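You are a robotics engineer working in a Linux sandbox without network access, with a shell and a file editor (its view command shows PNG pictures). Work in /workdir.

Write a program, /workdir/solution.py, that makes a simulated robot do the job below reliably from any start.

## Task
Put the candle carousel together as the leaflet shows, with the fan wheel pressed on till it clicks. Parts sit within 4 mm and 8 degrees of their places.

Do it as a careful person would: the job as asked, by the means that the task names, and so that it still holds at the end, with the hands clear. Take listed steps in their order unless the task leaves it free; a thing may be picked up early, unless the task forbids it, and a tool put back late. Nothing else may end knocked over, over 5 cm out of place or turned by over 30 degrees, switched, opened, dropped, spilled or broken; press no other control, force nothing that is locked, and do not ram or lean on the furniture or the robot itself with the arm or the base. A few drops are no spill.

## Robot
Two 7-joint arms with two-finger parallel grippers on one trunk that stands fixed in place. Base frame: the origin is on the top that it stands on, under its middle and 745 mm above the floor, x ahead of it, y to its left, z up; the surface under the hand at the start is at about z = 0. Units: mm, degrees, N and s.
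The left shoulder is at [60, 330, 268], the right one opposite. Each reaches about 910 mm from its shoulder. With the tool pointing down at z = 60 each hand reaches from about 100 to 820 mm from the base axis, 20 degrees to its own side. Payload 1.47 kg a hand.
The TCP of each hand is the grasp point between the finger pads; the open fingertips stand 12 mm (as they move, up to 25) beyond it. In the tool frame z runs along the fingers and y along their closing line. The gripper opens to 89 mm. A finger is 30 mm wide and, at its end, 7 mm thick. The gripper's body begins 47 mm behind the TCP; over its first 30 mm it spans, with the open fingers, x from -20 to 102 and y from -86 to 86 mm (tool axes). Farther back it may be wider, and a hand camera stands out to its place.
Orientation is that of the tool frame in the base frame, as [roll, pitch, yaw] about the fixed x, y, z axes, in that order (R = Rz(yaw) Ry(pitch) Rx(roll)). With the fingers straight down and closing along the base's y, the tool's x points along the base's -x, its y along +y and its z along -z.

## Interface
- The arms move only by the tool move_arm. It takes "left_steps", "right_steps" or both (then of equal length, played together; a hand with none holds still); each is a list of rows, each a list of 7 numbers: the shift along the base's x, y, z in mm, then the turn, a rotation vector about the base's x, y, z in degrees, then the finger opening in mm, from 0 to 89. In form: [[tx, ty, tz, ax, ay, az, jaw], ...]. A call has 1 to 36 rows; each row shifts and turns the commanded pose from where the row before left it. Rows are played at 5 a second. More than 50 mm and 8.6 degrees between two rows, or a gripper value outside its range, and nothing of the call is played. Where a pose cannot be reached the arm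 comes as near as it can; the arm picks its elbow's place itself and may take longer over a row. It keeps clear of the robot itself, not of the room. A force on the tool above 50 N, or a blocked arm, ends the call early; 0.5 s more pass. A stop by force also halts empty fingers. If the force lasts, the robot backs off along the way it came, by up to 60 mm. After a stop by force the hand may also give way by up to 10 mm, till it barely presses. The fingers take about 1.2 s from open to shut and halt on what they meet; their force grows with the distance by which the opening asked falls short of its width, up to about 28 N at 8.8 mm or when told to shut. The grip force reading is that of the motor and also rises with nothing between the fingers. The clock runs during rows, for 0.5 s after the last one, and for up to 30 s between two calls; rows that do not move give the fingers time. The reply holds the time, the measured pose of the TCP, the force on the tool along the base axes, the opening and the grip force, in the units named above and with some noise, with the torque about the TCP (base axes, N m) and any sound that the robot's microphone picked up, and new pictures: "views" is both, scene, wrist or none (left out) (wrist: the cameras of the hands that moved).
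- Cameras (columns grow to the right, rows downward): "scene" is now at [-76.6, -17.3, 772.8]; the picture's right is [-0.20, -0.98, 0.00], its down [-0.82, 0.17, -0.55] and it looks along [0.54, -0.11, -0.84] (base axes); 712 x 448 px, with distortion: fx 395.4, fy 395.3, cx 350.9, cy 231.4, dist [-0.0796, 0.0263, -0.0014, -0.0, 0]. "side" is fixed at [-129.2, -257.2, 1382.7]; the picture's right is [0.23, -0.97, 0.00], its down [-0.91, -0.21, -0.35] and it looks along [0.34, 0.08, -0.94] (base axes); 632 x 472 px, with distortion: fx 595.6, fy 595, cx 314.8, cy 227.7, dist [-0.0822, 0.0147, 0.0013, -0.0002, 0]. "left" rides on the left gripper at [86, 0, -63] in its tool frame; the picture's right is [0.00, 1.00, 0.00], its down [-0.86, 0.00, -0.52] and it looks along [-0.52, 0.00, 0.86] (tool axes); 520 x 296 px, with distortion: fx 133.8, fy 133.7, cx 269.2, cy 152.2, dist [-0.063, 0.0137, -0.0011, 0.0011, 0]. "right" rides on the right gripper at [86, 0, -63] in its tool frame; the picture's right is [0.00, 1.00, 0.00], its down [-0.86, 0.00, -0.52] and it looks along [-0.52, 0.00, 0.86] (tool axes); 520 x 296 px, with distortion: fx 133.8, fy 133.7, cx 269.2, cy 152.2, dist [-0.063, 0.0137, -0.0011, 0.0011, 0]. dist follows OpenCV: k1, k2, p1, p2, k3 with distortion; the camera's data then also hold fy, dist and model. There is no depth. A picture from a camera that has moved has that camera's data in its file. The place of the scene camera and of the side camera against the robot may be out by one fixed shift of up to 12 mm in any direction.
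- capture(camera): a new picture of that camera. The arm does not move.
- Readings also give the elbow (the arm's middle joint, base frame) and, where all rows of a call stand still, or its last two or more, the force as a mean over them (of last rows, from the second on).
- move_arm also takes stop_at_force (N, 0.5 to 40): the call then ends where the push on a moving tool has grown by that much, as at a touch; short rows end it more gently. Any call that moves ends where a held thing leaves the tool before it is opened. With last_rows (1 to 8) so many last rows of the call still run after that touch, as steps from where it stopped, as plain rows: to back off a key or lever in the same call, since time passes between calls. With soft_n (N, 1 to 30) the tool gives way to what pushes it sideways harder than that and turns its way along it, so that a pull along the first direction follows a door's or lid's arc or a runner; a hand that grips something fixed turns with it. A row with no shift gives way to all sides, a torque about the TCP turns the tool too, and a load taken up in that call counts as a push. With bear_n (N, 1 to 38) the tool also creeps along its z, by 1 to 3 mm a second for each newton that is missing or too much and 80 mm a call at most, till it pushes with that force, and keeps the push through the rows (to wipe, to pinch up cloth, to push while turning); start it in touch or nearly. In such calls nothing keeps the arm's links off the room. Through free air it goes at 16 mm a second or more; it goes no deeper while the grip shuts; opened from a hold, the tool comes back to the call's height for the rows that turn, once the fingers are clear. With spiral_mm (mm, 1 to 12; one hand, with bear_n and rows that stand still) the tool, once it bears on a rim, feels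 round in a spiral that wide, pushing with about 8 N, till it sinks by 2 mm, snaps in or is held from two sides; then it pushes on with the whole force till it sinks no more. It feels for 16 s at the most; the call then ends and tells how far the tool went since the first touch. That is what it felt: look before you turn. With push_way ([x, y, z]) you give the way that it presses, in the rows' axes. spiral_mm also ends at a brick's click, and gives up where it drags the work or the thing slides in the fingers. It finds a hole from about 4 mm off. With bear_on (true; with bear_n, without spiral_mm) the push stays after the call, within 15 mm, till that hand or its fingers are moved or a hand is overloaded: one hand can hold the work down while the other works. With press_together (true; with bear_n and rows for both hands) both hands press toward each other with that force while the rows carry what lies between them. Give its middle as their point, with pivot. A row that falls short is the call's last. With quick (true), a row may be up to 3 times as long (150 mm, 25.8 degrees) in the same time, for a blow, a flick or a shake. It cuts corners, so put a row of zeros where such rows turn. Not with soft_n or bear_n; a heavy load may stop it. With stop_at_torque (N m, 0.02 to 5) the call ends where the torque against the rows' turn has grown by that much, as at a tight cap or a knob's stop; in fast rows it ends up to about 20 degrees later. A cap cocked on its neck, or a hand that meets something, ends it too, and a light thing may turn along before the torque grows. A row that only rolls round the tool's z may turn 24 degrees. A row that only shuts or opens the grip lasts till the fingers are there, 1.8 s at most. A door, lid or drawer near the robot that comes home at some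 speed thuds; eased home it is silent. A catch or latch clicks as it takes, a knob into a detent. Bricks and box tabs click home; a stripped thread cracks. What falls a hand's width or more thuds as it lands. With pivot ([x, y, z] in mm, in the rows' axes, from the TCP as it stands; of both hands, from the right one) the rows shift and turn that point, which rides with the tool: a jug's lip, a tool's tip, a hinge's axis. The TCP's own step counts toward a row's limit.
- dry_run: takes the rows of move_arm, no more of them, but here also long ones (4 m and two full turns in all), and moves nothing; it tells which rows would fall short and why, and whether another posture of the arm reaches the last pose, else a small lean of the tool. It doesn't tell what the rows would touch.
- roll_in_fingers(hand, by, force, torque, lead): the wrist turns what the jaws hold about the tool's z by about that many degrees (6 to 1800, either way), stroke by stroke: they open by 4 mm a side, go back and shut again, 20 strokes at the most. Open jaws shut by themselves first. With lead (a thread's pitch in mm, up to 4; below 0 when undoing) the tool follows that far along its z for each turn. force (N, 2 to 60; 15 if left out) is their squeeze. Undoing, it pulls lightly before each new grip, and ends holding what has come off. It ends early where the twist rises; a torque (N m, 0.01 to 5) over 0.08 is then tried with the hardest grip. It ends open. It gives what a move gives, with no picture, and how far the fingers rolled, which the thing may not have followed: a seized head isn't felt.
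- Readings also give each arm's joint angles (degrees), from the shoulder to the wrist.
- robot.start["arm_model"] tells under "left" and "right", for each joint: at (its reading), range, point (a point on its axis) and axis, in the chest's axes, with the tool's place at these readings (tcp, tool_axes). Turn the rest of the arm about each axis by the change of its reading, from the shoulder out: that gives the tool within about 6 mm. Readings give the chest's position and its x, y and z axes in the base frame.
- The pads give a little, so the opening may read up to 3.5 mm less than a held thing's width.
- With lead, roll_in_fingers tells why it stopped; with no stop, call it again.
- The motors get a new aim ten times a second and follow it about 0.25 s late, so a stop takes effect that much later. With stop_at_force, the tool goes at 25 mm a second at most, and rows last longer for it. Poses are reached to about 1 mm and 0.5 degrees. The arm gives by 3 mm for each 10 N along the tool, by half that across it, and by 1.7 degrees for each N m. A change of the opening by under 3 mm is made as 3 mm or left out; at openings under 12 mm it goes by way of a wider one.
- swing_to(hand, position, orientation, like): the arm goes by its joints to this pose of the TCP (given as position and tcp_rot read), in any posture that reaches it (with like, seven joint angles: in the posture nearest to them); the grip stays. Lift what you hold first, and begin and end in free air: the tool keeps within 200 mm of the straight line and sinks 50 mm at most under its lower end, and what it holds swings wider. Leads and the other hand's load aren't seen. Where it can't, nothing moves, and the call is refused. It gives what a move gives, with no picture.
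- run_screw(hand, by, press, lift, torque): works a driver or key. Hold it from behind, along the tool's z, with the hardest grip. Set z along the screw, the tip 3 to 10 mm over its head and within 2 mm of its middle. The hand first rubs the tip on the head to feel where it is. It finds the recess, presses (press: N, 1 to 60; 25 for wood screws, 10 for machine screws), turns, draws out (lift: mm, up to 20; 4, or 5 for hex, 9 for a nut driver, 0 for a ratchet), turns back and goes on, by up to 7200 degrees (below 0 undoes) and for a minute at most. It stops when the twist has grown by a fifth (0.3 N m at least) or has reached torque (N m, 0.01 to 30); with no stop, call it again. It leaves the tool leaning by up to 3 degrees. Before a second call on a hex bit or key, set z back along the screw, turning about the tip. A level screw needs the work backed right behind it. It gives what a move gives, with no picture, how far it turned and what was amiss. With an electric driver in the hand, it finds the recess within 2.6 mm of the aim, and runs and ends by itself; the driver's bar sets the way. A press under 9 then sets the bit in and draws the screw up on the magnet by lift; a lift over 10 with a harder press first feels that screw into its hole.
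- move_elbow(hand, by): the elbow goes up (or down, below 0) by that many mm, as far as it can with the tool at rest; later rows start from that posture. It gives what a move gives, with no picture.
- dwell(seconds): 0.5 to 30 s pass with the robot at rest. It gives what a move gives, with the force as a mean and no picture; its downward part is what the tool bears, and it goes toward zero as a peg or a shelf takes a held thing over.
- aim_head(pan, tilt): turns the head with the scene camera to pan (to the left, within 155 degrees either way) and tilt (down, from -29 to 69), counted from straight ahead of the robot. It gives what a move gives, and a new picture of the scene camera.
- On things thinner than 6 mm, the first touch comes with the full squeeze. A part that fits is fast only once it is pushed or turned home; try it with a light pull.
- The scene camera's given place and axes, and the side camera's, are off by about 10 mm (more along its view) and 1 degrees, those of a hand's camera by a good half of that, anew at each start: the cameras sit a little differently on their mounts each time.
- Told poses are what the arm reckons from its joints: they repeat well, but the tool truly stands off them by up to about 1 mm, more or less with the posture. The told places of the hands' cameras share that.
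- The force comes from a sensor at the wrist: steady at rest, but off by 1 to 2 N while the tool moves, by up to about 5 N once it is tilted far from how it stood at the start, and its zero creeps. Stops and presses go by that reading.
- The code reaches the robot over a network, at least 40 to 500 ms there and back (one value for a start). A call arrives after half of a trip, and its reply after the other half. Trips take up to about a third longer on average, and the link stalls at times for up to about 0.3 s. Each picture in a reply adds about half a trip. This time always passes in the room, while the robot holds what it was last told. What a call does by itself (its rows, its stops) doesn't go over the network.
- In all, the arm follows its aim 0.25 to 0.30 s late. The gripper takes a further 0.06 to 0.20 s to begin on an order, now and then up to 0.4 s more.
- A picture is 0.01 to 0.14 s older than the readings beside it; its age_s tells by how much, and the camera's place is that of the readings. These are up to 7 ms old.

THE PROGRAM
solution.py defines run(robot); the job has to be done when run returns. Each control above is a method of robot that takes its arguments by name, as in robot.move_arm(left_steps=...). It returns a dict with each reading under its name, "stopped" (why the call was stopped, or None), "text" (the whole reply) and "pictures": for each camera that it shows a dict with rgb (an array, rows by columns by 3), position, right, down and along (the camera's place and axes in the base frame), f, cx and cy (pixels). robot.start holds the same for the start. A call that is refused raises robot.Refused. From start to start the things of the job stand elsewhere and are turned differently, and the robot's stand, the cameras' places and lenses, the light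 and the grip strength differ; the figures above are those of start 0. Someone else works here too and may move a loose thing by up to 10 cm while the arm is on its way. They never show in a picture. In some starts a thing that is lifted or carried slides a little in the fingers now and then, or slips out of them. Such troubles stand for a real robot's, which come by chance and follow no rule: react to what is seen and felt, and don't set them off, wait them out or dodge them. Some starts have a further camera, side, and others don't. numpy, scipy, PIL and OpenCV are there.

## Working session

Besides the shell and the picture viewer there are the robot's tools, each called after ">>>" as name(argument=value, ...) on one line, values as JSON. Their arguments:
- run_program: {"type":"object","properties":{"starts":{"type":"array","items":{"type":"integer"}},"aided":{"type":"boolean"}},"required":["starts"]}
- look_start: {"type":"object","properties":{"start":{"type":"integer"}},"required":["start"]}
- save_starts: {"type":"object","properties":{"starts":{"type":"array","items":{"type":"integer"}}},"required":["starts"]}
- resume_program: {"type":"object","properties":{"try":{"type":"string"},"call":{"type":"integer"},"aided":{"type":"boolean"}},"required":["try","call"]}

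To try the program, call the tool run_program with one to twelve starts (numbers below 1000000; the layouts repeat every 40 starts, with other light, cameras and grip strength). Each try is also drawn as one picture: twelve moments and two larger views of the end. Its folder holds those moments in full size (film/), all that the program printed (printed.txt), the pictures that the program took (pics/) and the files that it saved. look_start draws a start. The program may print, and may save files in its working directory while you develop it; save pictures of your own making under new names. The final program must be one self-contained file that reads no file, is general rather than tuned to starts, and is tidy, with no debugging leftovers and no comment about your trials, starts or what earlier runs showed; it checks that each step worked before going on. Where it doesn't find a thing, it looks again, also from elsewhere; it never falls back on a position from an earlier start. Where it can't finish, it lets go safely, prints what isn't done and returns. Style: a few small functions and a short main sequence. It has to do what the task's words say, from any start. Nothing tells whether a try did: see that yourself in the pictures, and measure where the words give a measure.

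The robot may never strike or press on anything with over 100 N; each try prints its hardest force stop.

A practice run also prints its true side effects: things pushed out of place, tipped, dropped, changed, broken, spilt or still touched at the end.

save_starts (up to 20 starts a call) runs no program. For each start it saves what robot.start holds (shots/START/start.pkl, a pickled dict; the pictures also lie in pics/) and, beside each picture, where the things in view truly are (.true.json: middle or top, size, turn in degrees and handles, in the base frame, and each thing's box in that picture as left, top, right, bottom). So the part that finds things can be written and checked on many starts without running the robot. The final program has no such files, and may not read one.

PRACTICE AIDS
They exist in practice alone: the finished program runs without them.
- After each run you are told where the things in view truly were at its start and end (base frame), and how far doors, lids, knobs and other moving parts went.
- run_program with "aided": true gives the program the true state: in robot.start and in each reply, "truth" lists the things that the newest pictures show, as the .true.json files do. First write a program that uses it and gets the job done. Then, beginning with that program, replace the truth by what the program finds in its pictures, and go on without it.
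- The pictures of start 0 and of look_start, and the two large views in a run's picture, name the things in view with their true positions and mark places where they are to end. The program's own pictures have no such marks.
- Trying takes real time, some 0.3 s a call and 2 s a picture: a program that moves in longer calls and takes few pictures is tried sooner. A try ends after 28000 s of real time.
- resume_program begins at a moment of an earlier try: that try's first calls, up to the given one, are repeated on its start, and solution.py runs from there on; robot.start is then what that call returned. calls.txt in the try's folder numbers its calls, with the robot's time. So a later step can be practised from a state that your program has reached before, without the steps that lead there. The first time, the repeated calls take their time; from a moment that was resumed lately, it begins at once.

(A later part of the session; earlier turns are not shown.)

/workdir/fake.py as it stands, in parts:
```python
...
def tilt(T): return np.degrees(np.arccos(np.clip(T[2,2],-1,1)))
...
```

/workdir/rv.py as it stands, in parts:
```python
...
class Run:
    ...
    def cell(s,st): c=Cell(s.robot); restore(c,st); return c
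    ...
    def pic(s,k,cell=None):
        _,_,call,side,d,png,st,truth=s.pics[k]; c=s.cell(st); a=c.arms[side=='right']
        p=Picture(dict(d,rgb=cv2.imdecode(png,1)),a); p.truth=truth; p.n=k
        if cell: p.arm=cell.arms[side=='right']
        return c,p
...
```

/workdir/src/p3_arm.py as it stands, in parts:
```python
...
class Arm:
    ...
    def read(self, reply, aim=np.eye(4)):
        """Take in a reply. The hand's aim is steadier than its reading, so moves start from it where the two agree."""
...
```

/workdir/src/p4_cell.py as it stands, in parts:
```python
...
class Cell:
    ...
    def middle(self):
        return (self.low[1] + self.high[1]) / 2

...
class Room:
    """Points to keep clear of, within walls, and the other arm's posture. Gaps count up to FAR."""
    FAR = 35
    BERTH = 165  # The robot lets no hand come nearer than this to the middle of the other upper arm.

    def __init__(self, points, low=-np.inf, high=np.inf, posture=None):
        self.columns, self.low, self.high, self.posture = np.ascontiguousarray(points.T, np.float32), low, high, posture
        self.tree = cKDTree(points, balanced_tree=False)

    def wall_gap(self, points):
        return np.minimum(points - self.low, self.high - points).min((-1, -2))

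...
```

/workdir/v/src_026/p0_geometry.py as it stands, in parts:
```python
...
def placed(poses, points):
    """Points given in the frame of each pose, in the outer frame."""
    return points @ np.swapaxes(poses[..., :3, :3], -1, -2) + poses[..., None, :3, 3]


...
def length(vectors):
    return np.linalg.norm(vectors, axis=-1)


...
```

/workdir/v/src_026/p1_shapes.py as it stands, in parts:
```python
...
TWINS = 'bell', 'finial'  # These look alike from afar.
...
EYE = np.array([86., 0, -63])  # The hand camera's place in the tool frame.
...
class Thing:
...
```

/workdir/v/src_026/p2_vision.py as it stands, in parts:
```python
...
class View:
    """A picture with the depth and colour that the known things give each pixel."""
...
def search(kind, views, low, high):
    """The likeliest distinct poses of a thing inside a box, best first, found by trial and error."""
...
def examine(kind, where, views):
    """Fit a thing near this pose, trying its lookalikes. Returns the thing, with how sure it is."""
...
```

```bash
cd /workdir; export OMP_NUM_THREADS=1; sed -i 's/BERTH = 165/BERTH = 175/' src/p4_cell.py; cat > t_fin.py <<'E'
from rv import *
import glob,re,sys
def job(name):
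    r=Run(name); L=open(f'runs/{name}/trace.txt').read().split('\n')
    st=[s for s in r.states if s[1]=='mount'][0]; c=r.cell(st[4]); ks=[k for k,p in r.pics.items() if p[2]<=st[2]][:12]
    out=name[1:]
    P=[r.pic(k,c)[1] for k in ks]
    for p in P: p.told[:3,3]=placed(p.tool,EYE[None])[0]
    for kind in ('finial','bell'):
        seen=[s for s in r.states if s[1]=='pick_up' and [t for t in s[4]['loose'] if t[0]==kind] and s[4]['loose'][-1][0]==kind]
        true=Thing(*seen[0][4]['loose'][-1]) if seen else None
        old=[t for t in c.loose if t.kind==kind]
        known=c.fixed+c.built+[t for t in c.loose if t.kind!=kind and (t.kind not in TWINS or t.sure>.45)]
        V=[View(p,known,c.table) for p in P]
        offers=sorted([examine(kind,w,V) for w in search(kind,V,(20,c.low[1],0),(*c.high[:2],140))[:3]],key=lambda t:-t.sure)
        err=lambda t:length(t.middle()-true.middle()) if true else -1
        out+=' | %s old %s new %s'%(kind[:3],'%3.0f s%.2f'%(err(old[0]),old[0].sure) if old else '   --    ',' '.join('%3.0f s%5.2f'%(err(t),t.sure) for t in offers[:2]))
        if kind=='finial': out+=' %s t%.0f'%(offers[0].middle().round(),tilt(offers[0].pose))
    return out
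if __name__=='__main__':
    from multiprocessing import Pool
    names=sorted({d.split('start')[1]:d.split('/')[1] for d in sorted(glob.glob('runs/02[156]_start*'))}.values())
    for o in Pool(2).map(job,names): print(o)
E
time python t_fin.py
```

```text
21_start2 | fin old   6 s0.40 new   5 s 0.42 355 s 0.01 [419. 365.  21.] t148 | bel old   1 s0.65 new   2 s 0.65 347 s-0.05
21_start3 | fin old   1 s0.85 new   1 s 0.86 199 s 0.24 [502.  33.  24.] t2 | bel old   2 s0.71 new   2 s 0.74 444 s 0.35
25_start11 | fin old   1 s0.89 new   3 s 0.89 428 s 0.32 [153. -24.  23.] t6 | bel old   1 s0.76 new   2 s 0.79 363 s-0.03
25_start4 | fin old   1 s0.79 new   2 s 0.81 357 s 0.40 [584. 215.  23.] t3 | bel old   1 s0.69 new   2 s 0.73   4 s 0.54
25_start6 | fin old   3 s0.72 new   6 s 0.69 327 s 0.22 [494.  51.  22.] t9 | bel old   1 s0.70 new   2 s 0.71 444 s 0.35
25_start7 | fin old   1 s0.81 new   3 s 0.76 329 s 0.27 [167.  74.  25.] t3 | bel old   2 s0.51 new   2 s 0.67 484 s 0.33
25_start8 | fin old   1 s0.71 new   2 s 0.93 130 s 0.33 [460. 303.  24.] t7 | bel old   1 s0.77 new   3 s 0.74 485 s-0.03
26_start10 | fin old  -1 s0.97 new  -1 s 0.98  -1 s 0.33 [262.  64.  24.] t3 | bel old   1 s0.73 new   1 s 0.76 484 s 0.44
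26_start12 | fin old   1 s0.67 new   1 s 0.70 465 s 0.35 [230. 290.  24.] t11 | bel old   5 s0.52 new   4 s 0.59 277 s 0.52
26_start13 | fin old   2 s0.83 new   2 s 0.85 227 s 0.30 [249. 140.  25.] t4 | bel old   2 s0.73 new   2 s 0.76 336 s 0.54
26_start14 | fin old  -1 s0.54 new  -1 s 0.55  -1 s 0.17 [379. 329.  10.] t89 | bel old   1 s0.71 new 313 s 0.30  12 s 0.30
26_start15 | fin old  -1 s0.53 new  -1 s 0.63  -1 s 0.25 [373. 337.  27.] t7 | bel old   1 s0.54 new   1 s 0.55 293 s 0.30
26_start16 | fin old   1 s0.81 new   1 s 0.86  94 s 0.25 [560. 212.  25.] t4 | bel old   2 s0.68 new   1 s 0.70 483 s 0.40
26_start17 | fin old  -1 s0.25 new  -1 s 0.24  -1 s-0.02 [ 357. -128.   23.] t156 | bel old   2 s0.72 new   2 s 0.67 172 s 0.11
26_start18 | fin old  -1 s0.57 new  -1 s 0.56  -1 s 0.23 [368. 353.  10.] t116 | bel old    --     new   3 s 0.29  15 s 0.07
26_start5 | fin old   1 s0.88 new   0 s 0.89 339 s 0.36 [278. 293.  24.] t4 | bel old   2 s0.67 new   2 s 0.73 464 s 0.28
26_start9 | fin old   1 s0.80 new   1 s 0.84 219 s 0.27 [273. 337.  25.] t7 | bel old   1 s0.75 new   1 s 0.72 265 s 0.41
real	0m27.217s
user	0m49.780s
sys	0m1.342s
```

```bash
cd /workdir && ls && wc -l src/*.py && cat build.sh && cat src/p0_geometry.py src/p1_shapes.py
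```

```text
a1.py
a10.py
a11.py
a12.py
a2.py
a3.py
a4.py
a5.py
a6.py
a7.py
a8.py
a9.py
base0.py
build.sh
cal0.py
cal0_left.npy
cal0_right.npy
cal1.py
cal1_left.npy
cal1_right.npy
dump.py
dv.py
e1.py
e2.py
e3.py
e4.py
e5.py
fake.py
geo.py
kin0.py
mont.py
ortho.py
pics
runs
rv.py
shots
sim.py
solution.py
src
st.py
start0
survey.py
t.py
t2.py
t_fin.py
t_find.py
tr.sh
tv.sh
v
   127 src/p0_geometry.py
   184 src/p1_shapes.py
   298 src/p2_vision.py
   179 src/p3_arm.py
   200 src/p4_cell.py
   194 src/p5_grips.py
   218 src/p6_look.py
   296 src/p7_work.py
    29 src/x_collect.py
   103 src/x_dev.py
    21 src/x_ins.py
    67 src/x_phys.py
    62 src/x_phys2.py
    35 src/x_self.py
    18 src/x_self2.py
    17 src/x_swing.py
  2048 total
#!/bin/bash
# ./build.sh         -> development build;  ./build.sh final -> clean build;  ./build.sh RUN CALL -> development build that resumes
cd /workdir/src; cat p?_*.py > ../solution.py
[ "$1" = final ] || cat x_dev.py >> ../solution.py
[ -n "$2" ] && echo "RESUME=('/workdir/runs/$1/data.pkl',$2)" >> ../solution.py
cd ..; python -c "import solution" && python -m pyflakes solution.py 2>/dev/null | head; wc -l solution.py
"""Put the candle carousel together.

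Every part has a shape model. The hand cameras find it and fit that shape to their
pictures; a grasp is chosen that is free both where the part lies and where it goes.
The part is measured again in the fingers, felt into its hole, and checked by eye.
Units are mm, degrees and N. A pose is a 4 x 4 matrix in the robot's base frame.
"""
import collections
import functools
import itertools

import cv2
import numpy as np
from scipy.linalg import block_diag
from scipy.spatial import cKDTree
from scipy.spatial.distance import cdist
from scipy.spatial.transform import Rotation

UP = np.array([0., 0., 1.])
CHANCE = np.random.default_rng(0)


class Trouble(Exception):
    """A step did not work; its part has to be looked for and tried again."""


class NoWay(Trouble):
    """No free way leads a hand to its goal."""


def attempt(action, *arguments):
    """Carry out an action. Returns whether it worked."""
    try:
        action(*arguments)
    except Trouble as trouble:
        print('Trouble:', trouble)
        return False
    return True


# ---------------------------------------------------------------- geometry

def pose(position=(0, 0, 0), rotvec=(0, 0, 0)):
    """One pose, or a stack of them, from positions and rotation vectors in degrees."""
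    position, rotvec = np.broadcast_arrays(np.array(position, float), np.array(rotvec, float))
    result = np.zeros(position.shape[:-1] + (4, 4))
    turns = Rotation.from_rotvec(np.radians(rotvec).reshape(-1, 3)).as_matrix()
    result[..., :3, :3] = turns.reshape(position.shape + (3,))
    result[..., :3, 3] = position
    result[..., 3, 3] = 1
    return result


def turn(axis, degrees):
    return pose(rotvec=np.multiply.outer(degrees, np.eye(3)['xyz'.index(axis)]))


def ring(radius, height, angles):
    return turn('z', angles) @ pose((radius, 0, height))


def shifted(poses, offset):
    result = np.array(poses, float)
    result[..., :3, 3] += offset
    return result


def raised(poses, height):
    return shifted(poses, height * UP)


def backed(tools, distance):
    return shifted(tools, -distance * tools[..., :3, 2])


def nudged(poses, step):
    """Shift poses by step[:3] and turn them about their own origin by step[3:]."""
    result = pose(rotvec=step[..., 3:]) @ poses
    result[..., :3, 3] = poses[..., :3, 3] + step[..., :3]
    return result


def step_between(start, end):
    """The step that nudges start into end."""
    turns = end[..., :3, :3] @ np.swapaxes(start[..., :3, :3], -1, -2)
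    rotvec = Rotation.from_matrix(turns.reshape(-1, 3, 3)).as_rotvec(degrees=True)
    return np.concatenate([end[..., :3, 3] - start[..., :3, 3], rotvec.reshape(turns.shape[:-1])], -1)


def apart(first, second):
    return length(first[..., :3, 3] - second[..., :3, 3])


def likeness(poses, other, distance):
    """1 for the same pose, fading over this distance and some 15 degrees."""
    return np.exp(-(apart(poses, other) / distance) ** 2 - 7 * ((poses - other)[..., :3, :3] ** 2).sum((-1, -2)))


def angle(first, second):
    return np.degrees(np.arccos((first * second).sum(-1).clip(-1, 1)))


def placed(poses, points):
    """Points given in the frame of each pose, in the outer frame."""
    return points @ np.swapaxes(poses[..., :3, :3], -1, -2) + poses[..., None, :3, 3]


def local(poses, points):
    """Points given in the outer frame, in the frame of each pose."""
    return (points - poses[..., None, :3, 3]) @ poses[..., :3, :3]


def length(vectors):
    return np.linalg.norm(vectors, axis=-1)


def unit(vectors):
    return vectors / (length(vectors)[..., None] + 1e-9)


def inverse(poses):
    return np.linalg.inv(poses)


def pointing_down(yaw, tilt=0):
    """Tool orientation: camera toward yaw, fingers tilted toward the camera's side."""
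    return turn('z', yaw) @ turn('x', 180) @ turn('y', tilt)


# ---------------------------------------------------------------- shapes
# A shape is a list of convex pieces; a piece is a colour and a stack of rings of points.

def turned(colour, *profile, at=(0, 0, 0)):
    """A round piece from (height, radius) pairs."""
    angles = np.linspace(0, 2 * np.pi, 20 if max(r for _, r in profile) < 24 else 72, endpoint=False)
    return colour, np.array([np.c_[r * np.cos(angles), r * np.sin(angles), h + 0 * angles] for h, r in profile]) + at


def slab(colour, outline, low, high):
    return colour, np.array([np.c_[outline, np.full(len(outline), z)] for z in (low, high)], float)


def block(colour, x, y, z):
    return slab(colour, [(x[0], y[0]), (x[1], y[0]), (x[1], y[1]), (x[0], y[1])], *z)


def hole(radius, x, y, z):
    return turned('dark', (0, radius), at=(x, y, z))


def posed(where, *pieces):
    return [(colour, placed(where, rings)) for colour, rings in pieces]


def round_about(count, *pieces):
    return [piece for k in range(count) for piece in posed(turn('z', 360 * k / count), *pieces)]


def skin(rings, spacing):
    """Points all over the surface of a piece."""
    ends = rings[[0, -1]].mean(1, keepdims=True) + 0 * rings[:1]
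    grid = np.concatenate([ends[:1], rings, ends[1:]])
    grid = np.concatenate([grid, grid[:, :1]], 1)
    for _ in range(2):
        counts = (length(np.diff(grid, axis=0)).max(1) / spacing).astype(int) + 1
        grid = np.concatenate([np.linspace(a, b, n + 1) for a, b, n in zip(grid, grid[1:], counts)]).swapaxes(0, 1)
    points = grid.reshape(-1, 3)
    return points[np.unique(np.round(points / spacing), axis=0, return_index=True)[1]]


class Shape:
    def __init__(self, pieces, spacing=3.):
        self.spacing = spacing
        self.corners = np.concatenate([rings.reshape(-1, 3) for _, rings in pieces])
        self.ends = np.cumsum([0] + [rings.size // 3 for _, rings in pieces])
        self.heights = np.array([rings[..., 2].mean() for _, rings in pieces])
        self.colours = np.array([list(COLOURS).index(colour) for colour, _ in pieces])
        skins = [skin(rings, spacing) for _, rings in pieces]
        self.skin = np.concatenate(skins)
        self.skin_colours = np.repeat(self.colours, [len(points) for points in skins])
        self.middle = (self.corners.min(0) + self.corners.max(0)) / 2
        self.radius = length(self.corners - self.middle).max()

    def probes(self, count, spread):
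        """Points on the shape and points just off it, and the colour that each of them has or lacks."""
        on = CHANCE.choice(len(self.skin), count)
        around = self.skin[CHANCE.choice(len(self.skin), 99 * count)] + CHANCE.normal(0, spread, (99 * count, 3))
        gap, nearest = cKDTree(self.skin).query(around)
        off = np.flatnonzero((gap > 4) & (gap < 11))[:count]
        return np.array([self.skin[on], around[off]]), self.skin_colours[np.array([on, nearest[off]])]


# Middle and spread of each colour: greenness, blueness and brightness against the table's.
COLOURS = {
    'dark': ((-.05, -.2, -1.7), (.15, .5, .4)),
    'table': ((0, -.1, -.1), (.02, .15, .35)),
    'white': ((-.09, -.1, .1), (.025, .14, .4)),
    'wood': ((-.085, -.6, .1), (.025, .2, .4)),
    'tray': ((-.22, -.72, -.3), (.035, .22, .4)),
    'red': ((-.72, -1.35, -.1), (.2, .45, .4)),
    'green': ((.38, -.15, -.9), (.13, .22, .4)),
    'gold': ((.12, -1.45, -.1), (.1, .4, .45)),
}
TABLE, WHITE = 1, 2
NEARBY = len(COLOURS)  # Added to a colour's number: that colour within a pixel.
FURNITURE = 'base', 'rack', 'tray', 'leaflet'

BASE_TOP, DISC_TOP = 18., 28.5
POST_RING, CANDLE_RING, FIGURE_RING, VANE_RING = 64., 83., 30.5, 20.


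def vane_pieces():
    blade = slab('wood', [(48, -8), (95.5, -18.5), (102, -13.5), (102, 13.5), (95.5, 18.5), (48, 8)], -1, 1)
    return [block('wood', (-3.6, 3.6), (-2.3, 2.3), (0, 10)), block('wood', (-6, 50), (-5, 5), (10, 22)),
            *posed(pose((0, 0, 16), (30, 0, 0)), blade)]


def wheel_pieces():
    rim = slab('red', [(56, -4.9), (56, 4.9), (63.8, 5.6), (63.8, -5.6)], -4.6, 0)
    socket = block('dark', (VANE_RING - 4.15, VANE_RING + 4.15), (-3.15, 3.15), (0, 0))
    spoke = posed(turn('z', 30), block('red', (29, 57), (-2, 2), (-4.7, -.9)))
    return [turned('red', (-25, 12), (-14.5, 12)), turned('red', (-14.5, 30), (0, 30)), hole(4, 0, 0, 0),
            *round_about(36, rim), *round_about(6, socket, *spoke)]


SHAPES = {
    'leaflet': Shape(posed(pose((0, 0, 5.6), (0, 30.4, 0)), *(block('white', (0, 1), (y, y + 70), (z, z + 78))
                                                              for y in range(-210, 210, 70) for z in range(0, 312, 78))), 8.),
    'stand': Shape([block('white', (5, 200), (-212, 212), (0, 6))], 8.),
    'rack': Shape([block('tray', (-144, 125), (-14, 257), (0, 8.5)), block('tray', (-144, 125), (-14, 12), (8.5, 26.5)),
                   block('tray', (-144, 125), (37.5, 45), (8.5, 26.5)), turned('tray', (8.5, 22), (26, 22), at=(-70, 184, 0))], 5.),
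    'tray': Shape([block('tray', (-124.5, 124.5), (-110.5, 110.5), (0, 22))], 5.),
    'robot': Shape([turned('dark', (0, 70), (130, 70)), turned('dark', (130, 35), (700, 35)),
                    *(turned('white', (0, 65), (200, 65), at=(60, y, 0)) for y in (-330, 330))], 8.),
    'base': Shape([turned('wood', (3, 100), (BASE_TOP, 100)), hole(5, 0, 0, BASE_TOP),
                   *round_about(3, hole(5, POST_RING, 0, BASE_TOP), turned('gold', (.9, 13.3), at=(-CANDLE_RING, 0, BASE_TOP)),
                                hole(7.2, -CANDLE_RING, 0, BASE_TOP + 1))], 5.),
    'turntable': Shape([turned('wood', (0, 3), (1.5, 4.5), (15.5, 4.5)), turned('red', (15.5, 48), (DISC_TOP, 48)),
                        turned('wood', (DISC_TOP, 7), (82, 7), (85, 4)), turned('wood', (85, 4), (159, 4)),
                        *round_about(3, hole(4.1, FIGURE_RING, 0, DISC_TOP))]),
    'fir': Shape([turned('wood', (0, 2.5), (1.5, 4), (8, 4)), turned('tray', (8, 6.5), (14.5, 6.5)),
                  turned('green', (14.5, 13), (31, 8)), turned('green', (31, 10.8), (44, 6)),
                  turned('green', (44, 8), (62, .8))], 2.),
    'snowman': Shape([turned('wood', (0, 2.5), (1.5, 4), (8, 4)),
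                      turned('white', (8, 8.5), (12, 11), (19, 12.5), (25, 11), (30, 7)), turned('red', (30, 7.7), (33, 7.7)),
                      turned('white', (33, 7), (38, 9), (43, 7.5), (46, 4)), turned('dark', (46, 8.8), (47.5, 8.8)),
                      turned('dark', (47.5, 5.8), (56, 5.8))], 2.),
    'bell': Shape([turned('wood', (0, 2.5), (1.5, 4), (8, 4)), turned('gold', (8, 13), (11, 13), (16, 10)),
                   turned('gold', (16, 10), (26, 9), (34, 7.8), (38, 6), (41, 3.3)), turned('wood', (41, 3.3), (49, 3.3))], 2.),
    'post': Shape([turned('wood', (0, 3), (1.5, 4.5), (13.5, 4.5)), turned('wood', (13.5, 9), (25, 9), (28, 6.5)),
                   turned('wood', (28, 6.5), (37, 8.2), (88, 8.2), (96, 6.5)), turned('wood', (96, 6.5), (99, 9), (113.5, 9)),
                   turned('wood', (113.5, 4.5), (125.5, 4.5), (127, 3))]),
    'crown': Shape([turned('green', (-10, 17.5), (0, 17.5)), hole(5.1, 0, 0, 0),
                    *round_about(3, block('green', (0, 76), (-12, 12), (-10, 0)), hole(5.6, POST_RING, 0, 0))]),
    'candle': Shape([turned('red', (0, 5.5), (1.5, 7), (68, 7), (74, 2))]),
    'wheel': Shape(wheel_pieces()),
    'vane': Shape(vane_pieces(), 2.),
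    'finial': Shape([turned('gold', (0, 2.3), (1.5, 3.7), (9, 3.7)), turned('gold', (9, 7.8), (13, 7.8), (15, 4.7)),
                     turned('gold', (15, 4.7), (24, 4.7)),
                     turned('gold', (24, 4), (27, 7), (32, 8.5), (37, 7), (40, 3)), turned('gold', (40, 1.8), (49, 1.8))], 2.),
}

KIT = {'turntable': 1, 'wheel': 1, 'crown': 1, 'candle': 3, 'post': 3, 'vane': 6, 'fir': 1, 'snowman': 1, 'bell': 1, 'finial': 1}

TWINS = 'bell', 'finial'  # These look alike from afar.

# Turns and shifts about a shape's middle that a search may take for the right pose.
LOOKALIKES = {
    'base': turn('z', [0, 30, 60, 90]), 'turntable': turn('z', [0, 30, 60, 90]),
    'leaflet': pose([(x, y, 0) for x in (-30, 0, 30) for y in (-30, 0, 30)]), 'crown': turn('x', [0]), 'tray': turn('x', [0]), 'rack': turn('x', [0]),
    'wheel': np.concatenate([turn('z', [0, 20, 40]), turn('z', [0, 20, 40]) @ turn('x', 180)]),
    'vane': np.concatenate([turn('x', range(0, 360, 45)), turn('x', range(0, 360, 90)) @ turn('z', 180)]),
}


EYE = np.array([86., 0, -63])  # The hand camera's place in the tool frame.


def tip_reach(jaw):
    """How far the fingertips stand beyond the TCP at this opening."""
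    return np.sqrt(61.7 ** 2 - ((jaw - 14) / 2) ** 2) - 37


def hand_boxes(jaw):
    """The gripper as boxes in the tool frame: the spans along x, y and z of each."""
    tip, gap = tip_reach(jaw), jaw / 2
    finger = [((-15.5, 15.5), (gap, gap + 6.5), (tip - 9, tip)), ((-15.5, 15.5), (gap, gap + 12), (tip - 39, tip - 9)),
              ((-14, 14), (gap, gap + 30), (tip - 50, tip - 39)), ((-14, 14), (0, gap + 48), (tip - 85, tip - 50))]
    body = [((-30, 30), (-55, 55), (-80, -47)), ((-38, 38), (-55, 55), (-150, -80)), ((-58, -30), (-25, 25), (-117, -70)),
            ((30, 110), (-18, 18), (-110, -58)), ((-45, 45), (-45, 45), (-290, -150))]
    return np.array(finger + [(x, (-y[1], -y[0]), z) for x, y, z in finger] + body)


def box_corners(boxes):
    return boxes[:, [0, 1, 2], np.array(list(itertools.product((0, 1), repeat=3)))]


@functools.lru_cache(8)
def hand_shape(jaw):
    return Shape([block('dark', *box) for box in hand_boxes(jaw)], 5.)


class Thing:
    def __init__(self, kind, where, sure=1., shape=None):
        self.kind, self.pose, self.sure, self.shape = kind, where, sure, shape or SHAPES[kind]

    def middle(self):
        return placed(self.pose, self.shape.middle[None])[0]

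    def points(self):
        return placed(self.pose, self.shape.skin)
```

```bash
cd /workdir && cat src/p2_vision.py
```

```text
# ---------------------------------------------------------------- pictures

def colour_features(rgb):
    red, green, blue = np.moveaxis(np.log(np.maximum(rgb, 0) + 6), -1, 0)
    return np.stack([green - red - (blue - red) / 3, blue - red, red], -1)


def colour_shares(rgb, table_colour):
    """How much each pixel looks like each colour. Small dim spots count as dark: they are holes."""
    features = colour_features(rgb) - table_colour
    likely = np.array([(1 + (((features - middle) / spread) ** 2).sum(-1) / 6) ** -4.5 / np.prod(spread)
                       for middle, spread in np.array(list(COLOURS.values()), np.float32)])
    shares = likely / likely.sum(0)
    light = rgb.sum(-1).clip(0) + 10
    around = cv2.morphologyEx(light, cv2.MORPH_CLOSE, cv2.getStructuringElement(cv2.MORPH_ELLIPSE, (17, 17)))
    shares[0] = np.maximum(shares[0], np.clip(2.4 - 3 * light / around, 0, 1))
    return shares


def pick(image, pixels, outside):
    """The image's values at these pixels."""
    x, y = np.moveaxis(np.round(pixels).astype(int), -1, 0)
    inside = (x >= 0) & (y >= 0) & (x < image.shape[1]) & (y < image.shape[0])
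    return np.where(inside, image[y * inside, x * inside], outside)


class Picture:
    """A hand camera's picture, freed of distortion, with each pixel's share of each colour."""

    def __init__(self, data, arm):
        self.arm, self.tool, self.width = arm, arm.tool, arm.width
        self.told = np.eye(4)
        self.told[:3] = np.c_[data['right'], data['down'], data['along'], placed(arm.tool, EYE[None])[0]]
        self.focus = np.array([data['f'], data.get('fy', data['f'])])
        self.centre = np.array([data['cx'], data['cy']])
        self.size = data['rgb'].shape[1::-1]
        lens = np.r_[np.c_[np.diag(self.focus), self.centre], [[0, 0, 1]]]
        maps = cv2.initUndistortRectifyMap(lens, np.array(data.get('dist', np.zeros(5))), None, lens, self.size, cv2.CV_32FC1)
        self.rgb = cv2.remap(np.ascontiguousarray(data['rgb'], np.uint8), *maps, cv2.INTER_CUBIC, borderMode=cv2.BORDER_REPLICATE)
        if arm.table_colour is None:
            arm.table_colour = self.table_colour()
        shares = (255 * colour_shares(cv2.GaussianBlur(np.float32(self.rgb), (0, 0), .5), arm.table_colour)).astype(np.uint8)
        self.shares = np.array([*shares, *(cv2.dilate(share, np.ones((3, 3))) for share in shares)])

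    def table_colour(self):
        """The greenest of the large areas before the robot is the table."""
        pixels, _ = self.project(np.mgrid[100:420:4, -300:300:4, 0:1].reshape(3, -1).T)
        x, y = pixels[pick(self.hand_depths(), pixels, 0) > 1e3].round().astype(int).T
        features = colour_features(cv2.blur(np.float32(self.rgb), (3, 3))[y, x])
        features = features[abs(features[:, 0] - np.percentile(features[:, 0], 80)) < .04]
        return np.percentile(features, [50, 70, 50], axis=0).diagonal().astype(np.float32)

    def camera(self):
        return self.told @ self.arm.mount_error

    def project(self, points):
        """Pixels and depths of points."""
        seen = local(self.camera(), points)
        return seen[..., :2] / np.maximum(seen[..., 2:], 1) * self.focus + self.centre, seen[..., 2]

    def hand_depths(self):
        depths = np.full(self.size[::-1], 1e4, np.float32)
        for pixels, depth in zip(*self.project(placed(self.tool, box_corners(hand_boxes(self.width))))):
            if depth.min() > 5:
                cv2.fillConvexPoly(depths, cv2.convexHull(pixels.round().astype(np.int32)), 20)
        return cv2.erode(depths, np.ones((3, 3)))

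    def edges(self, pixels, normals, colours, reach):
        """How far out along each normal the likeliest edge of that colour lies, and how clear it is."""
        band = 2 + int(reach / 1.5)
        offsets = np.arange(-2 * reach - band - 1, 2 * reach + band + 1.5) / 2
        x, y = np.moveaxis(pixels[:, None] + offsets[:, None] * normals[:, None], -1, 0).astype(np.float32)
        profile = cv2.remap(np.float32(self.rgb), x, y, cv2.INTER_LINEAR, borderMode=cv2.BORDER_REPLICATE)
        slope = length(np.roll(profile, 1, 1) - np.roll(profile, -1, 1)) / (length(profile).mean(1, keepdims=True) + 40)
        rows = y.clip(0, self.size[1] - 1) + np.float32(colours[:, None] * self.size[1])
        total = cv2.remap(self.shares.reshape(-1, self.size[0]), x, rows, cv2.INTER_LINEAR).cumsum(1) / (255. * band)
        at = np.arange(band + 1, len(offsets) - band - 1)
        inside, outside = total[:, at - 1] - total[:, at - band - 1], total[:, at + band + 1] - total[:, at + 1]
        before, here, after = slope[:, at - 1], slope[:, at], slope[:, at + 1]
        clear = np.tanh(here / .08) * np.sqrt(inside + .01) * (1 - .7 * outside) * (here >= np.maximum(before, after))
        best = np.arange(len(x)), (clear * here ** .25 / (1 + (offsets[at] / reach) ** 2)).argmax(1)
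        fine = (after - before)[best] / np.maximum(2 * here - before - after, 1e-4)[best] / 4
        return offsets[at][best[1]] + fine.clip(-.25, .25), clear[best]


class View:
    """A picture with the depth and colour that the known things give each pixel."""

    def __init__(self, picture, things, table=None):
        self.picture = picture
        nearest = np.full(picture.size[::-1], 8e4, np.float32)
        for thing in things:
            pixels, depth = picture.project(thing.points())
            shown = (depth > 20) & ((pixels > 0) & (pixels < np.array(picture.size) - 1)).all(1)
            codes = np.float32(8 * depth.round() + thing.shape.skin_colours)
            halves = (.8 * thing.shape.spacing * picture.focus[0] / depth + .6).astype(int).clip(1, 8)
            for half in np.unique(halves[shown]):
                layer, these = np.full_like(nearest, 8e4), shown & (halves == half)
                np.minimum.at(layer, tuple(pixels[these].round().astype(int).T[::-1]), codes[these])
                nearest = np.minimum(nearest, cv2.erode(layer, np.ones((2 * half + 1,) * 2)))
        self.depths = np.minimum(nearest // 8 + 5, picture.hand_depths())
        expected = np.where(nearest < 8e4, nearest % 8, TABLE).astype(int)
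        plain = (expected != WHITE) & ((nearest < 8e4) | self.sees(table))
        self.usual = np.where(plain, np.take_along_axis(picture.shares, expected[None], 0)[0].clip(64), np.uint8(255))

    def sees(self, table):
        """Which pixels look at the table."""
        mask = np.full(self.depths.shape, table is None, np.uint8)
        if table is not None:
            pixels, depth = self.picture.project(np.linspace(table, np.roll(table, 1, 0), 60).reshape(-1, 3))
            cv2.fillConvexPoly(mask, cv2.convexHull(pixels[depth > 5].round().astype(np.int32)), 1)
        return mask > 0

    def outline(self, shape, where):
        """Visible points on the shape's colour borders: place, pixel, outward normal and colour."""
        picture = self.picture
        corners = placed(where, shape.corners)
        pixels, depth = picture.project(corners)
        low, high = (limit.reduceat(np.c_[pixels, depth], shape.ends[:-1]) for limit in (np.minimum, np.maximum))
        shown = np.flatnonzero((low[:, 2] > 15) & (low[:, :2] < picture.size).all(1) & (high[:, :2] > 0).all(1))
        if not len(shown):
            return None
        origin = np.maximum(low[shown, :2].min(0) - 3, 0)
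        extent = np.minimum(high[shown, :2].max(0) + 3, picture.size) - origin
        canvas = np.full((3 * extent[::-1] + 2).astype(int), -1, np.int8)
        eye = local(where, picture.camera()[None, :3, 3])[0, 2]
        sides = []
        for piece in shown[np.argsort(-abs(shape.heights[shown] - eye), kind='stable')]:
            drawn = (48 * (pixels[shape.ends[piece]:shape.ends[piece + 1]] - origin)).astype(np.int32)
            hull = cv2.convexHull(drawn, returnPoints=False)[:, 0]
            cv2.fillConvexPoly(canvas, drawn[hull], int(shape.colours[piece]), shift=4)
            hull = hull + shape.ends[piece]
            sides.append(np.c_[hull, np.append(hull[1:], hull[0]), 0 * hull + shape.colours[piece]])
        first, second, colours = np.concatenate(sides).T
        spans = pixels[second] - pixels[first]
        reached = np.append(0, np.cumsum(length(spans)))
        along = np.interp(np.arange(0, reached[-1] - .1, max(1., reached[-1] / 1500)), reached, np.arange(len(reached)))
        side, part = along.astype(int), along[:, None] % 1
        points = corners[first[side]] * (1 - part) + corners[second[side]] * part
        normals, colours = unit(spans[side, ::-1] * [1, -1]), colours[side]
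        pixels, depth = picture.project(points)
        inner, outer = (pick(canvas, 3 * (pixels + way * normals - origin), -2) for way in (-.6, .9))
        keep = (inner == colours) & (outer != colours) & (outer != -2) & (pick(self.depths, pixels, 0) > depth)
        keep &= ((pixels > 3) & (pixels < np.array(picture.size) - 4)).all(1)
        return (points[keep], pixels[keep], normals[keep], colours[keep]) if keep.sum() > 5 else None


def support(views, points, colours):
    """How much better the views agree with things of these colours at these points than with none."""
    logs = np.log(np.arange(25, 281), dtype=np.float32)
    total, weight = 0, 3e-6
    for view in views:
        pixels, depth = view.picture.project(points)
        x, y = (pixels[..., k].round().astype(int).clip(0, view.picture.size[k] - 1) for k in (0, 1))
        seen = (abs(pixels[..., 0] - x) + abs(pixels[..., 1] - y) <= 1) & (depth > 40) & (depth < view.depths[y, x])
        share, usual = view.picture.shares[colours, y, x], view.usual[y, x]
        trust = seen * (1 - np.minimum(share, usual) / 300) / (depth ** 2 + 1)
        total = total + trust * (logs[share] - logs[usual])
        weight = weight + trust
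    return total / weight


FREE, UPRIGHT = np.array([30, 30, 30, 30, 30, 30.]), np.array([30, 30, .01, .01, .01, 30])


def fit(shape, where, views, reaches=(4, 3, 3, 2, 2, 1.5), slack=FREE, axes=np.eye(3), calibrate=False, near=None):
    """Fit a shape's outline to the edges in the views. Returns the pose and how well it fits.

    slack tells how far each shift along the axes, and each turn about them, may stray.
    With calibrate the camera's mount is fitted too. With near, the edges next to that point count most.
    """
    start = where = where @ pose(shape.middle)
    score, arm, frame = 0, views[0].picture.arm, block_diag(axes, axes, np.eye(6))
    for reach in reaches:
        normal = frame * (reach / np.r_[slack, 6, 6, 6, .7, .7, .7]) ** 2 @ frame.T
        pull = normal @ np.r_[step_between(where, start), step_between(arm.mount_error, np.eye(4))]
        merits = []
        for view in views:
            outline = view.outline(shape, where @ pose(-shape.middle))
            if outline is None:
                continue
            points, pixels, normals, colours = outline
            offset, clear = view.picture.edges(pixels, normals, colours, reach)
            camera = view.picture.camera()
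            seen = local(camera, points)
            slope = np.c_[normals, -(normals * seen[:, :2]).sum(1) / seen[:, 2]] * view.picture.focus[0] / seen[:, 2:]
            push = slope @ camera[:3, :3].T
            jacobian = np.c_[push, np.radians(np.cross(points - where[:3, 3], push)),
                             -calibrate * np.c_[slope, np.radians(np.cross(seen, slope))]]
            weight = clear ** 2 / (1 + (offset / (.4 * reach)) ** 2)
            if near is not None:
                spread = 200 + length(points - near) ** 2
                weight *= (spread.min() / spread) ** 2
            normal += jacobian.T @ (jacobian * weight[:, None])
            pull += jacobian.T @ (weight * offset)
            merits.append(clear * np.exp(-offset ** 2 / 1.5))
        if not merits:
            return start @ pose(-shape.middle), 0.
        step = np.linalg.solve(normal, pull)
        where = nudged(where, step[:6])
        if calibrate:
            arm.mount_error = arm.mount_error @ pose(step[6:9], step[9:])
        score = np.concatenate(merits).sum() / (sum(map(len, merits)) + 10)
    return where @ pose(-shape.middle), score


def contrast(views, poses, probes):
    """How well a shape at these poses is filled with its colours, and how little of them is left around it."""
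    points, colours = probes
    on, off = np.moveaxis(support(views, placed(poses[:, None], points), colours + [[NEARBY], [0]]), 1, 0)
    return (on - .7 * off.clip(-.6) - .7).mean(1)


def guesses(kind, views, low, high, count):
    """Random poses of a thing, standing, lying or anyhow, that put a point of it where its colour is seen."""
    shape = SHAPES[kind]
    main = np.bincount(shape.skin_colours).argmax()
    places = CHANCE.uniform(low, high, (min(int(np.prod(np.subtract(high, low)) / 200), 300000), 3))
    places[:, 2] = low[2] + (places[:, 2] - low[2]) * CHANCE.choice([.15, 1], len(places))
    odds = support(views, places, main + NEARBY) - .2
    best = np.argsort(-odds)[:max(50, (odds > .1).sum())]
    _, cells, crowds = np.unique(places[best] // 25, axis=0, return_inverse=True, return_counts=True)
    odds = odds[best].clip(.01) ** 2 / (crowds[cells] + 5)
    places = places[CHANCE.choice(best, count, p=odds / odds.sum())]
    yaw, roll, spin = CHANCE.uniform(-180, 180, (3, count))
    roll = np.choose(np.arange(count) % 4, [0, 90 * np.sign(roll), roll, 0])
    poses = turn('z', yaw / 30) if kind in FURNITURE else turn('z', yaw) @ turn('x', roll) @ turn('z', spin * (kind != 'vane'))
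    anchors = CHANCE.choice(shape.skin[shape.skin_colours == main], count)
    return shifted(poses, (places - placed(poses, anchors[:, None])[:, 0]) * [1, 1, kind not in FURNITURE])


def rivals(poses, merit):
    """How many better poses there are next to each."""
    return ((cdist(poses[:, :3, 3], poses[:, :3, 3]) < 20) & (merit > merit[:, None])).sum(1)


def search(kind, views, low, high):
    """The likeliest distinct poses of a thing inside a box, best first, found by trial and error."""
    shape, fixed = SHAPES[kind], kind in FURNITURE
    probes = shape.probes(300, (15, 15, 0)) if fixed else shape.probes(60, 8)
    poses = guesses(kind, views, low, high, 100 if fixed else 600)
    merit = contrast(views, poses, probes)
    for size in np.geomspace(.3, .05, 48):
        best = np.argsort(.03 * rivals(poses @ pose(shape.middle), merit) - merit)[:max(50, int(.93 * len(merit)))]
        poses, merit = poses[best], merit[best]
        steps = CHANCE.normal(0, size, (len(poses), 6)) * (CHANCE.random((len(poses), 6)) < .5)
        steps *= np.repeat([.6 * shape.radius, 40], 3) * ([1, 1, 0, 0, 0, .3] if fixed else 1)
        tried = nudged(poses @ pose(shape.middle), steps) @ pose(-shape.middle)
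        gain = contrast(views, tried, probes) - merit
        poses[gain > 0], merit = tried[gain > 0], merit + gain.clip(0)
    order = np.argsort(-merit)
    return poses[order[rivals(poses[order] @ pose(shape.middle), merit[order]) == 0]]


def examine(kind, where, views):
    """Fit a thing near this pose, trying its lookalikes. Returns the thing, with how sure it is."""
    shape, fixed = SHAPES[kind], kind in FURNITURE
    views = sorted(views, key=lambda view: length(local(view.picture.camera(), placed(where, shape.middle[None]))[0] * [2, 2, 1]))
    starts = where @ pose(shape.middle) @ LOOKALIKES.get(kind, turn('x', [0, 180])) @ pose(-shape.middle)
    reaches, slack, count = ((14, 9, 6, 4, 3, 2, 1.5), UPRIGHT, 12) if fixed else ((4, 3, 3, 2, 2, 1.5), FREE, 4)
    poses, scores = map(np.array, zip(*(fit(shape, start, views[:count], reaches, slack) for start in starts)))
    sure = scores + contrast(views, poses, shape.probes(300, (15, 15, 0) if fixed else 8)) / 2
    sure += .06 * (poses[:, 2, 2] > .98) + (placed(poses, shape.corners)[..., 2].min(1) + 3).clip(None, 0) / 20
    return Thing(kind, poses[sure.argmax()], sure.max())


def overlap(thing, other):
    """The share of a thing's surface that lies where the other thing is."""
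    return (cKDTree(other.points()).query(thing.points(), distance_upper_bound=4)[0] < 4).mean()


def find(kinds, pictures, known, table, low, high):
    """As many of the listed things as the pictures show in a box, the surest first."""
    found, kinds = [], list(kinds)
    for needed in (.65, .45, .25):
        views = [View(picture, known + found, table) for picture in pictures if kinds]
        offers = [examine(kind, where, views) for kind in dict.fromkeys(kinds)
                  for where in search(kind, views, low, high)[:kinds.count(kind) + 2]]
        for thing in sorted(offers, key=lambda offer: -offer.sure):
            if thing.sure > needed and thing.kind in kinds and all(overlap(thing, other) < .3 for other in known + found if other.kind in KIT):
                found.append(thing)
                kinds.remove(thing.kind)
    return found


def find_table(pictures):
    """The corners of the table top."""
    grid = np.moveaxis(np.mgrid[-100:1000:5, -900:900:5, 0:1][..., 0], 0, -1)
    votes = 0
    for picture in pictures:
        pixels, depth = picture.project(grid)
        votes = votes + (pick(picture.shares[TABLE], pixels, 0) > 170) * (depth > 50)
    mask = cv2.morphologyEx(np.uint8(votes > 1), cv2.MORPH_OPEN, np.ones((5, 5)))
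    _, labels, sizes, _ = cv2.connectedComponentsWithStats(mask)
    top = grid[mask * (sizes[labels, 4] > 1000) > 0]
    return np.c_[cv2.boxPoints(cv2.minAreaRect(np.float32(top[:, :2]))), np.zeros(4)]
```

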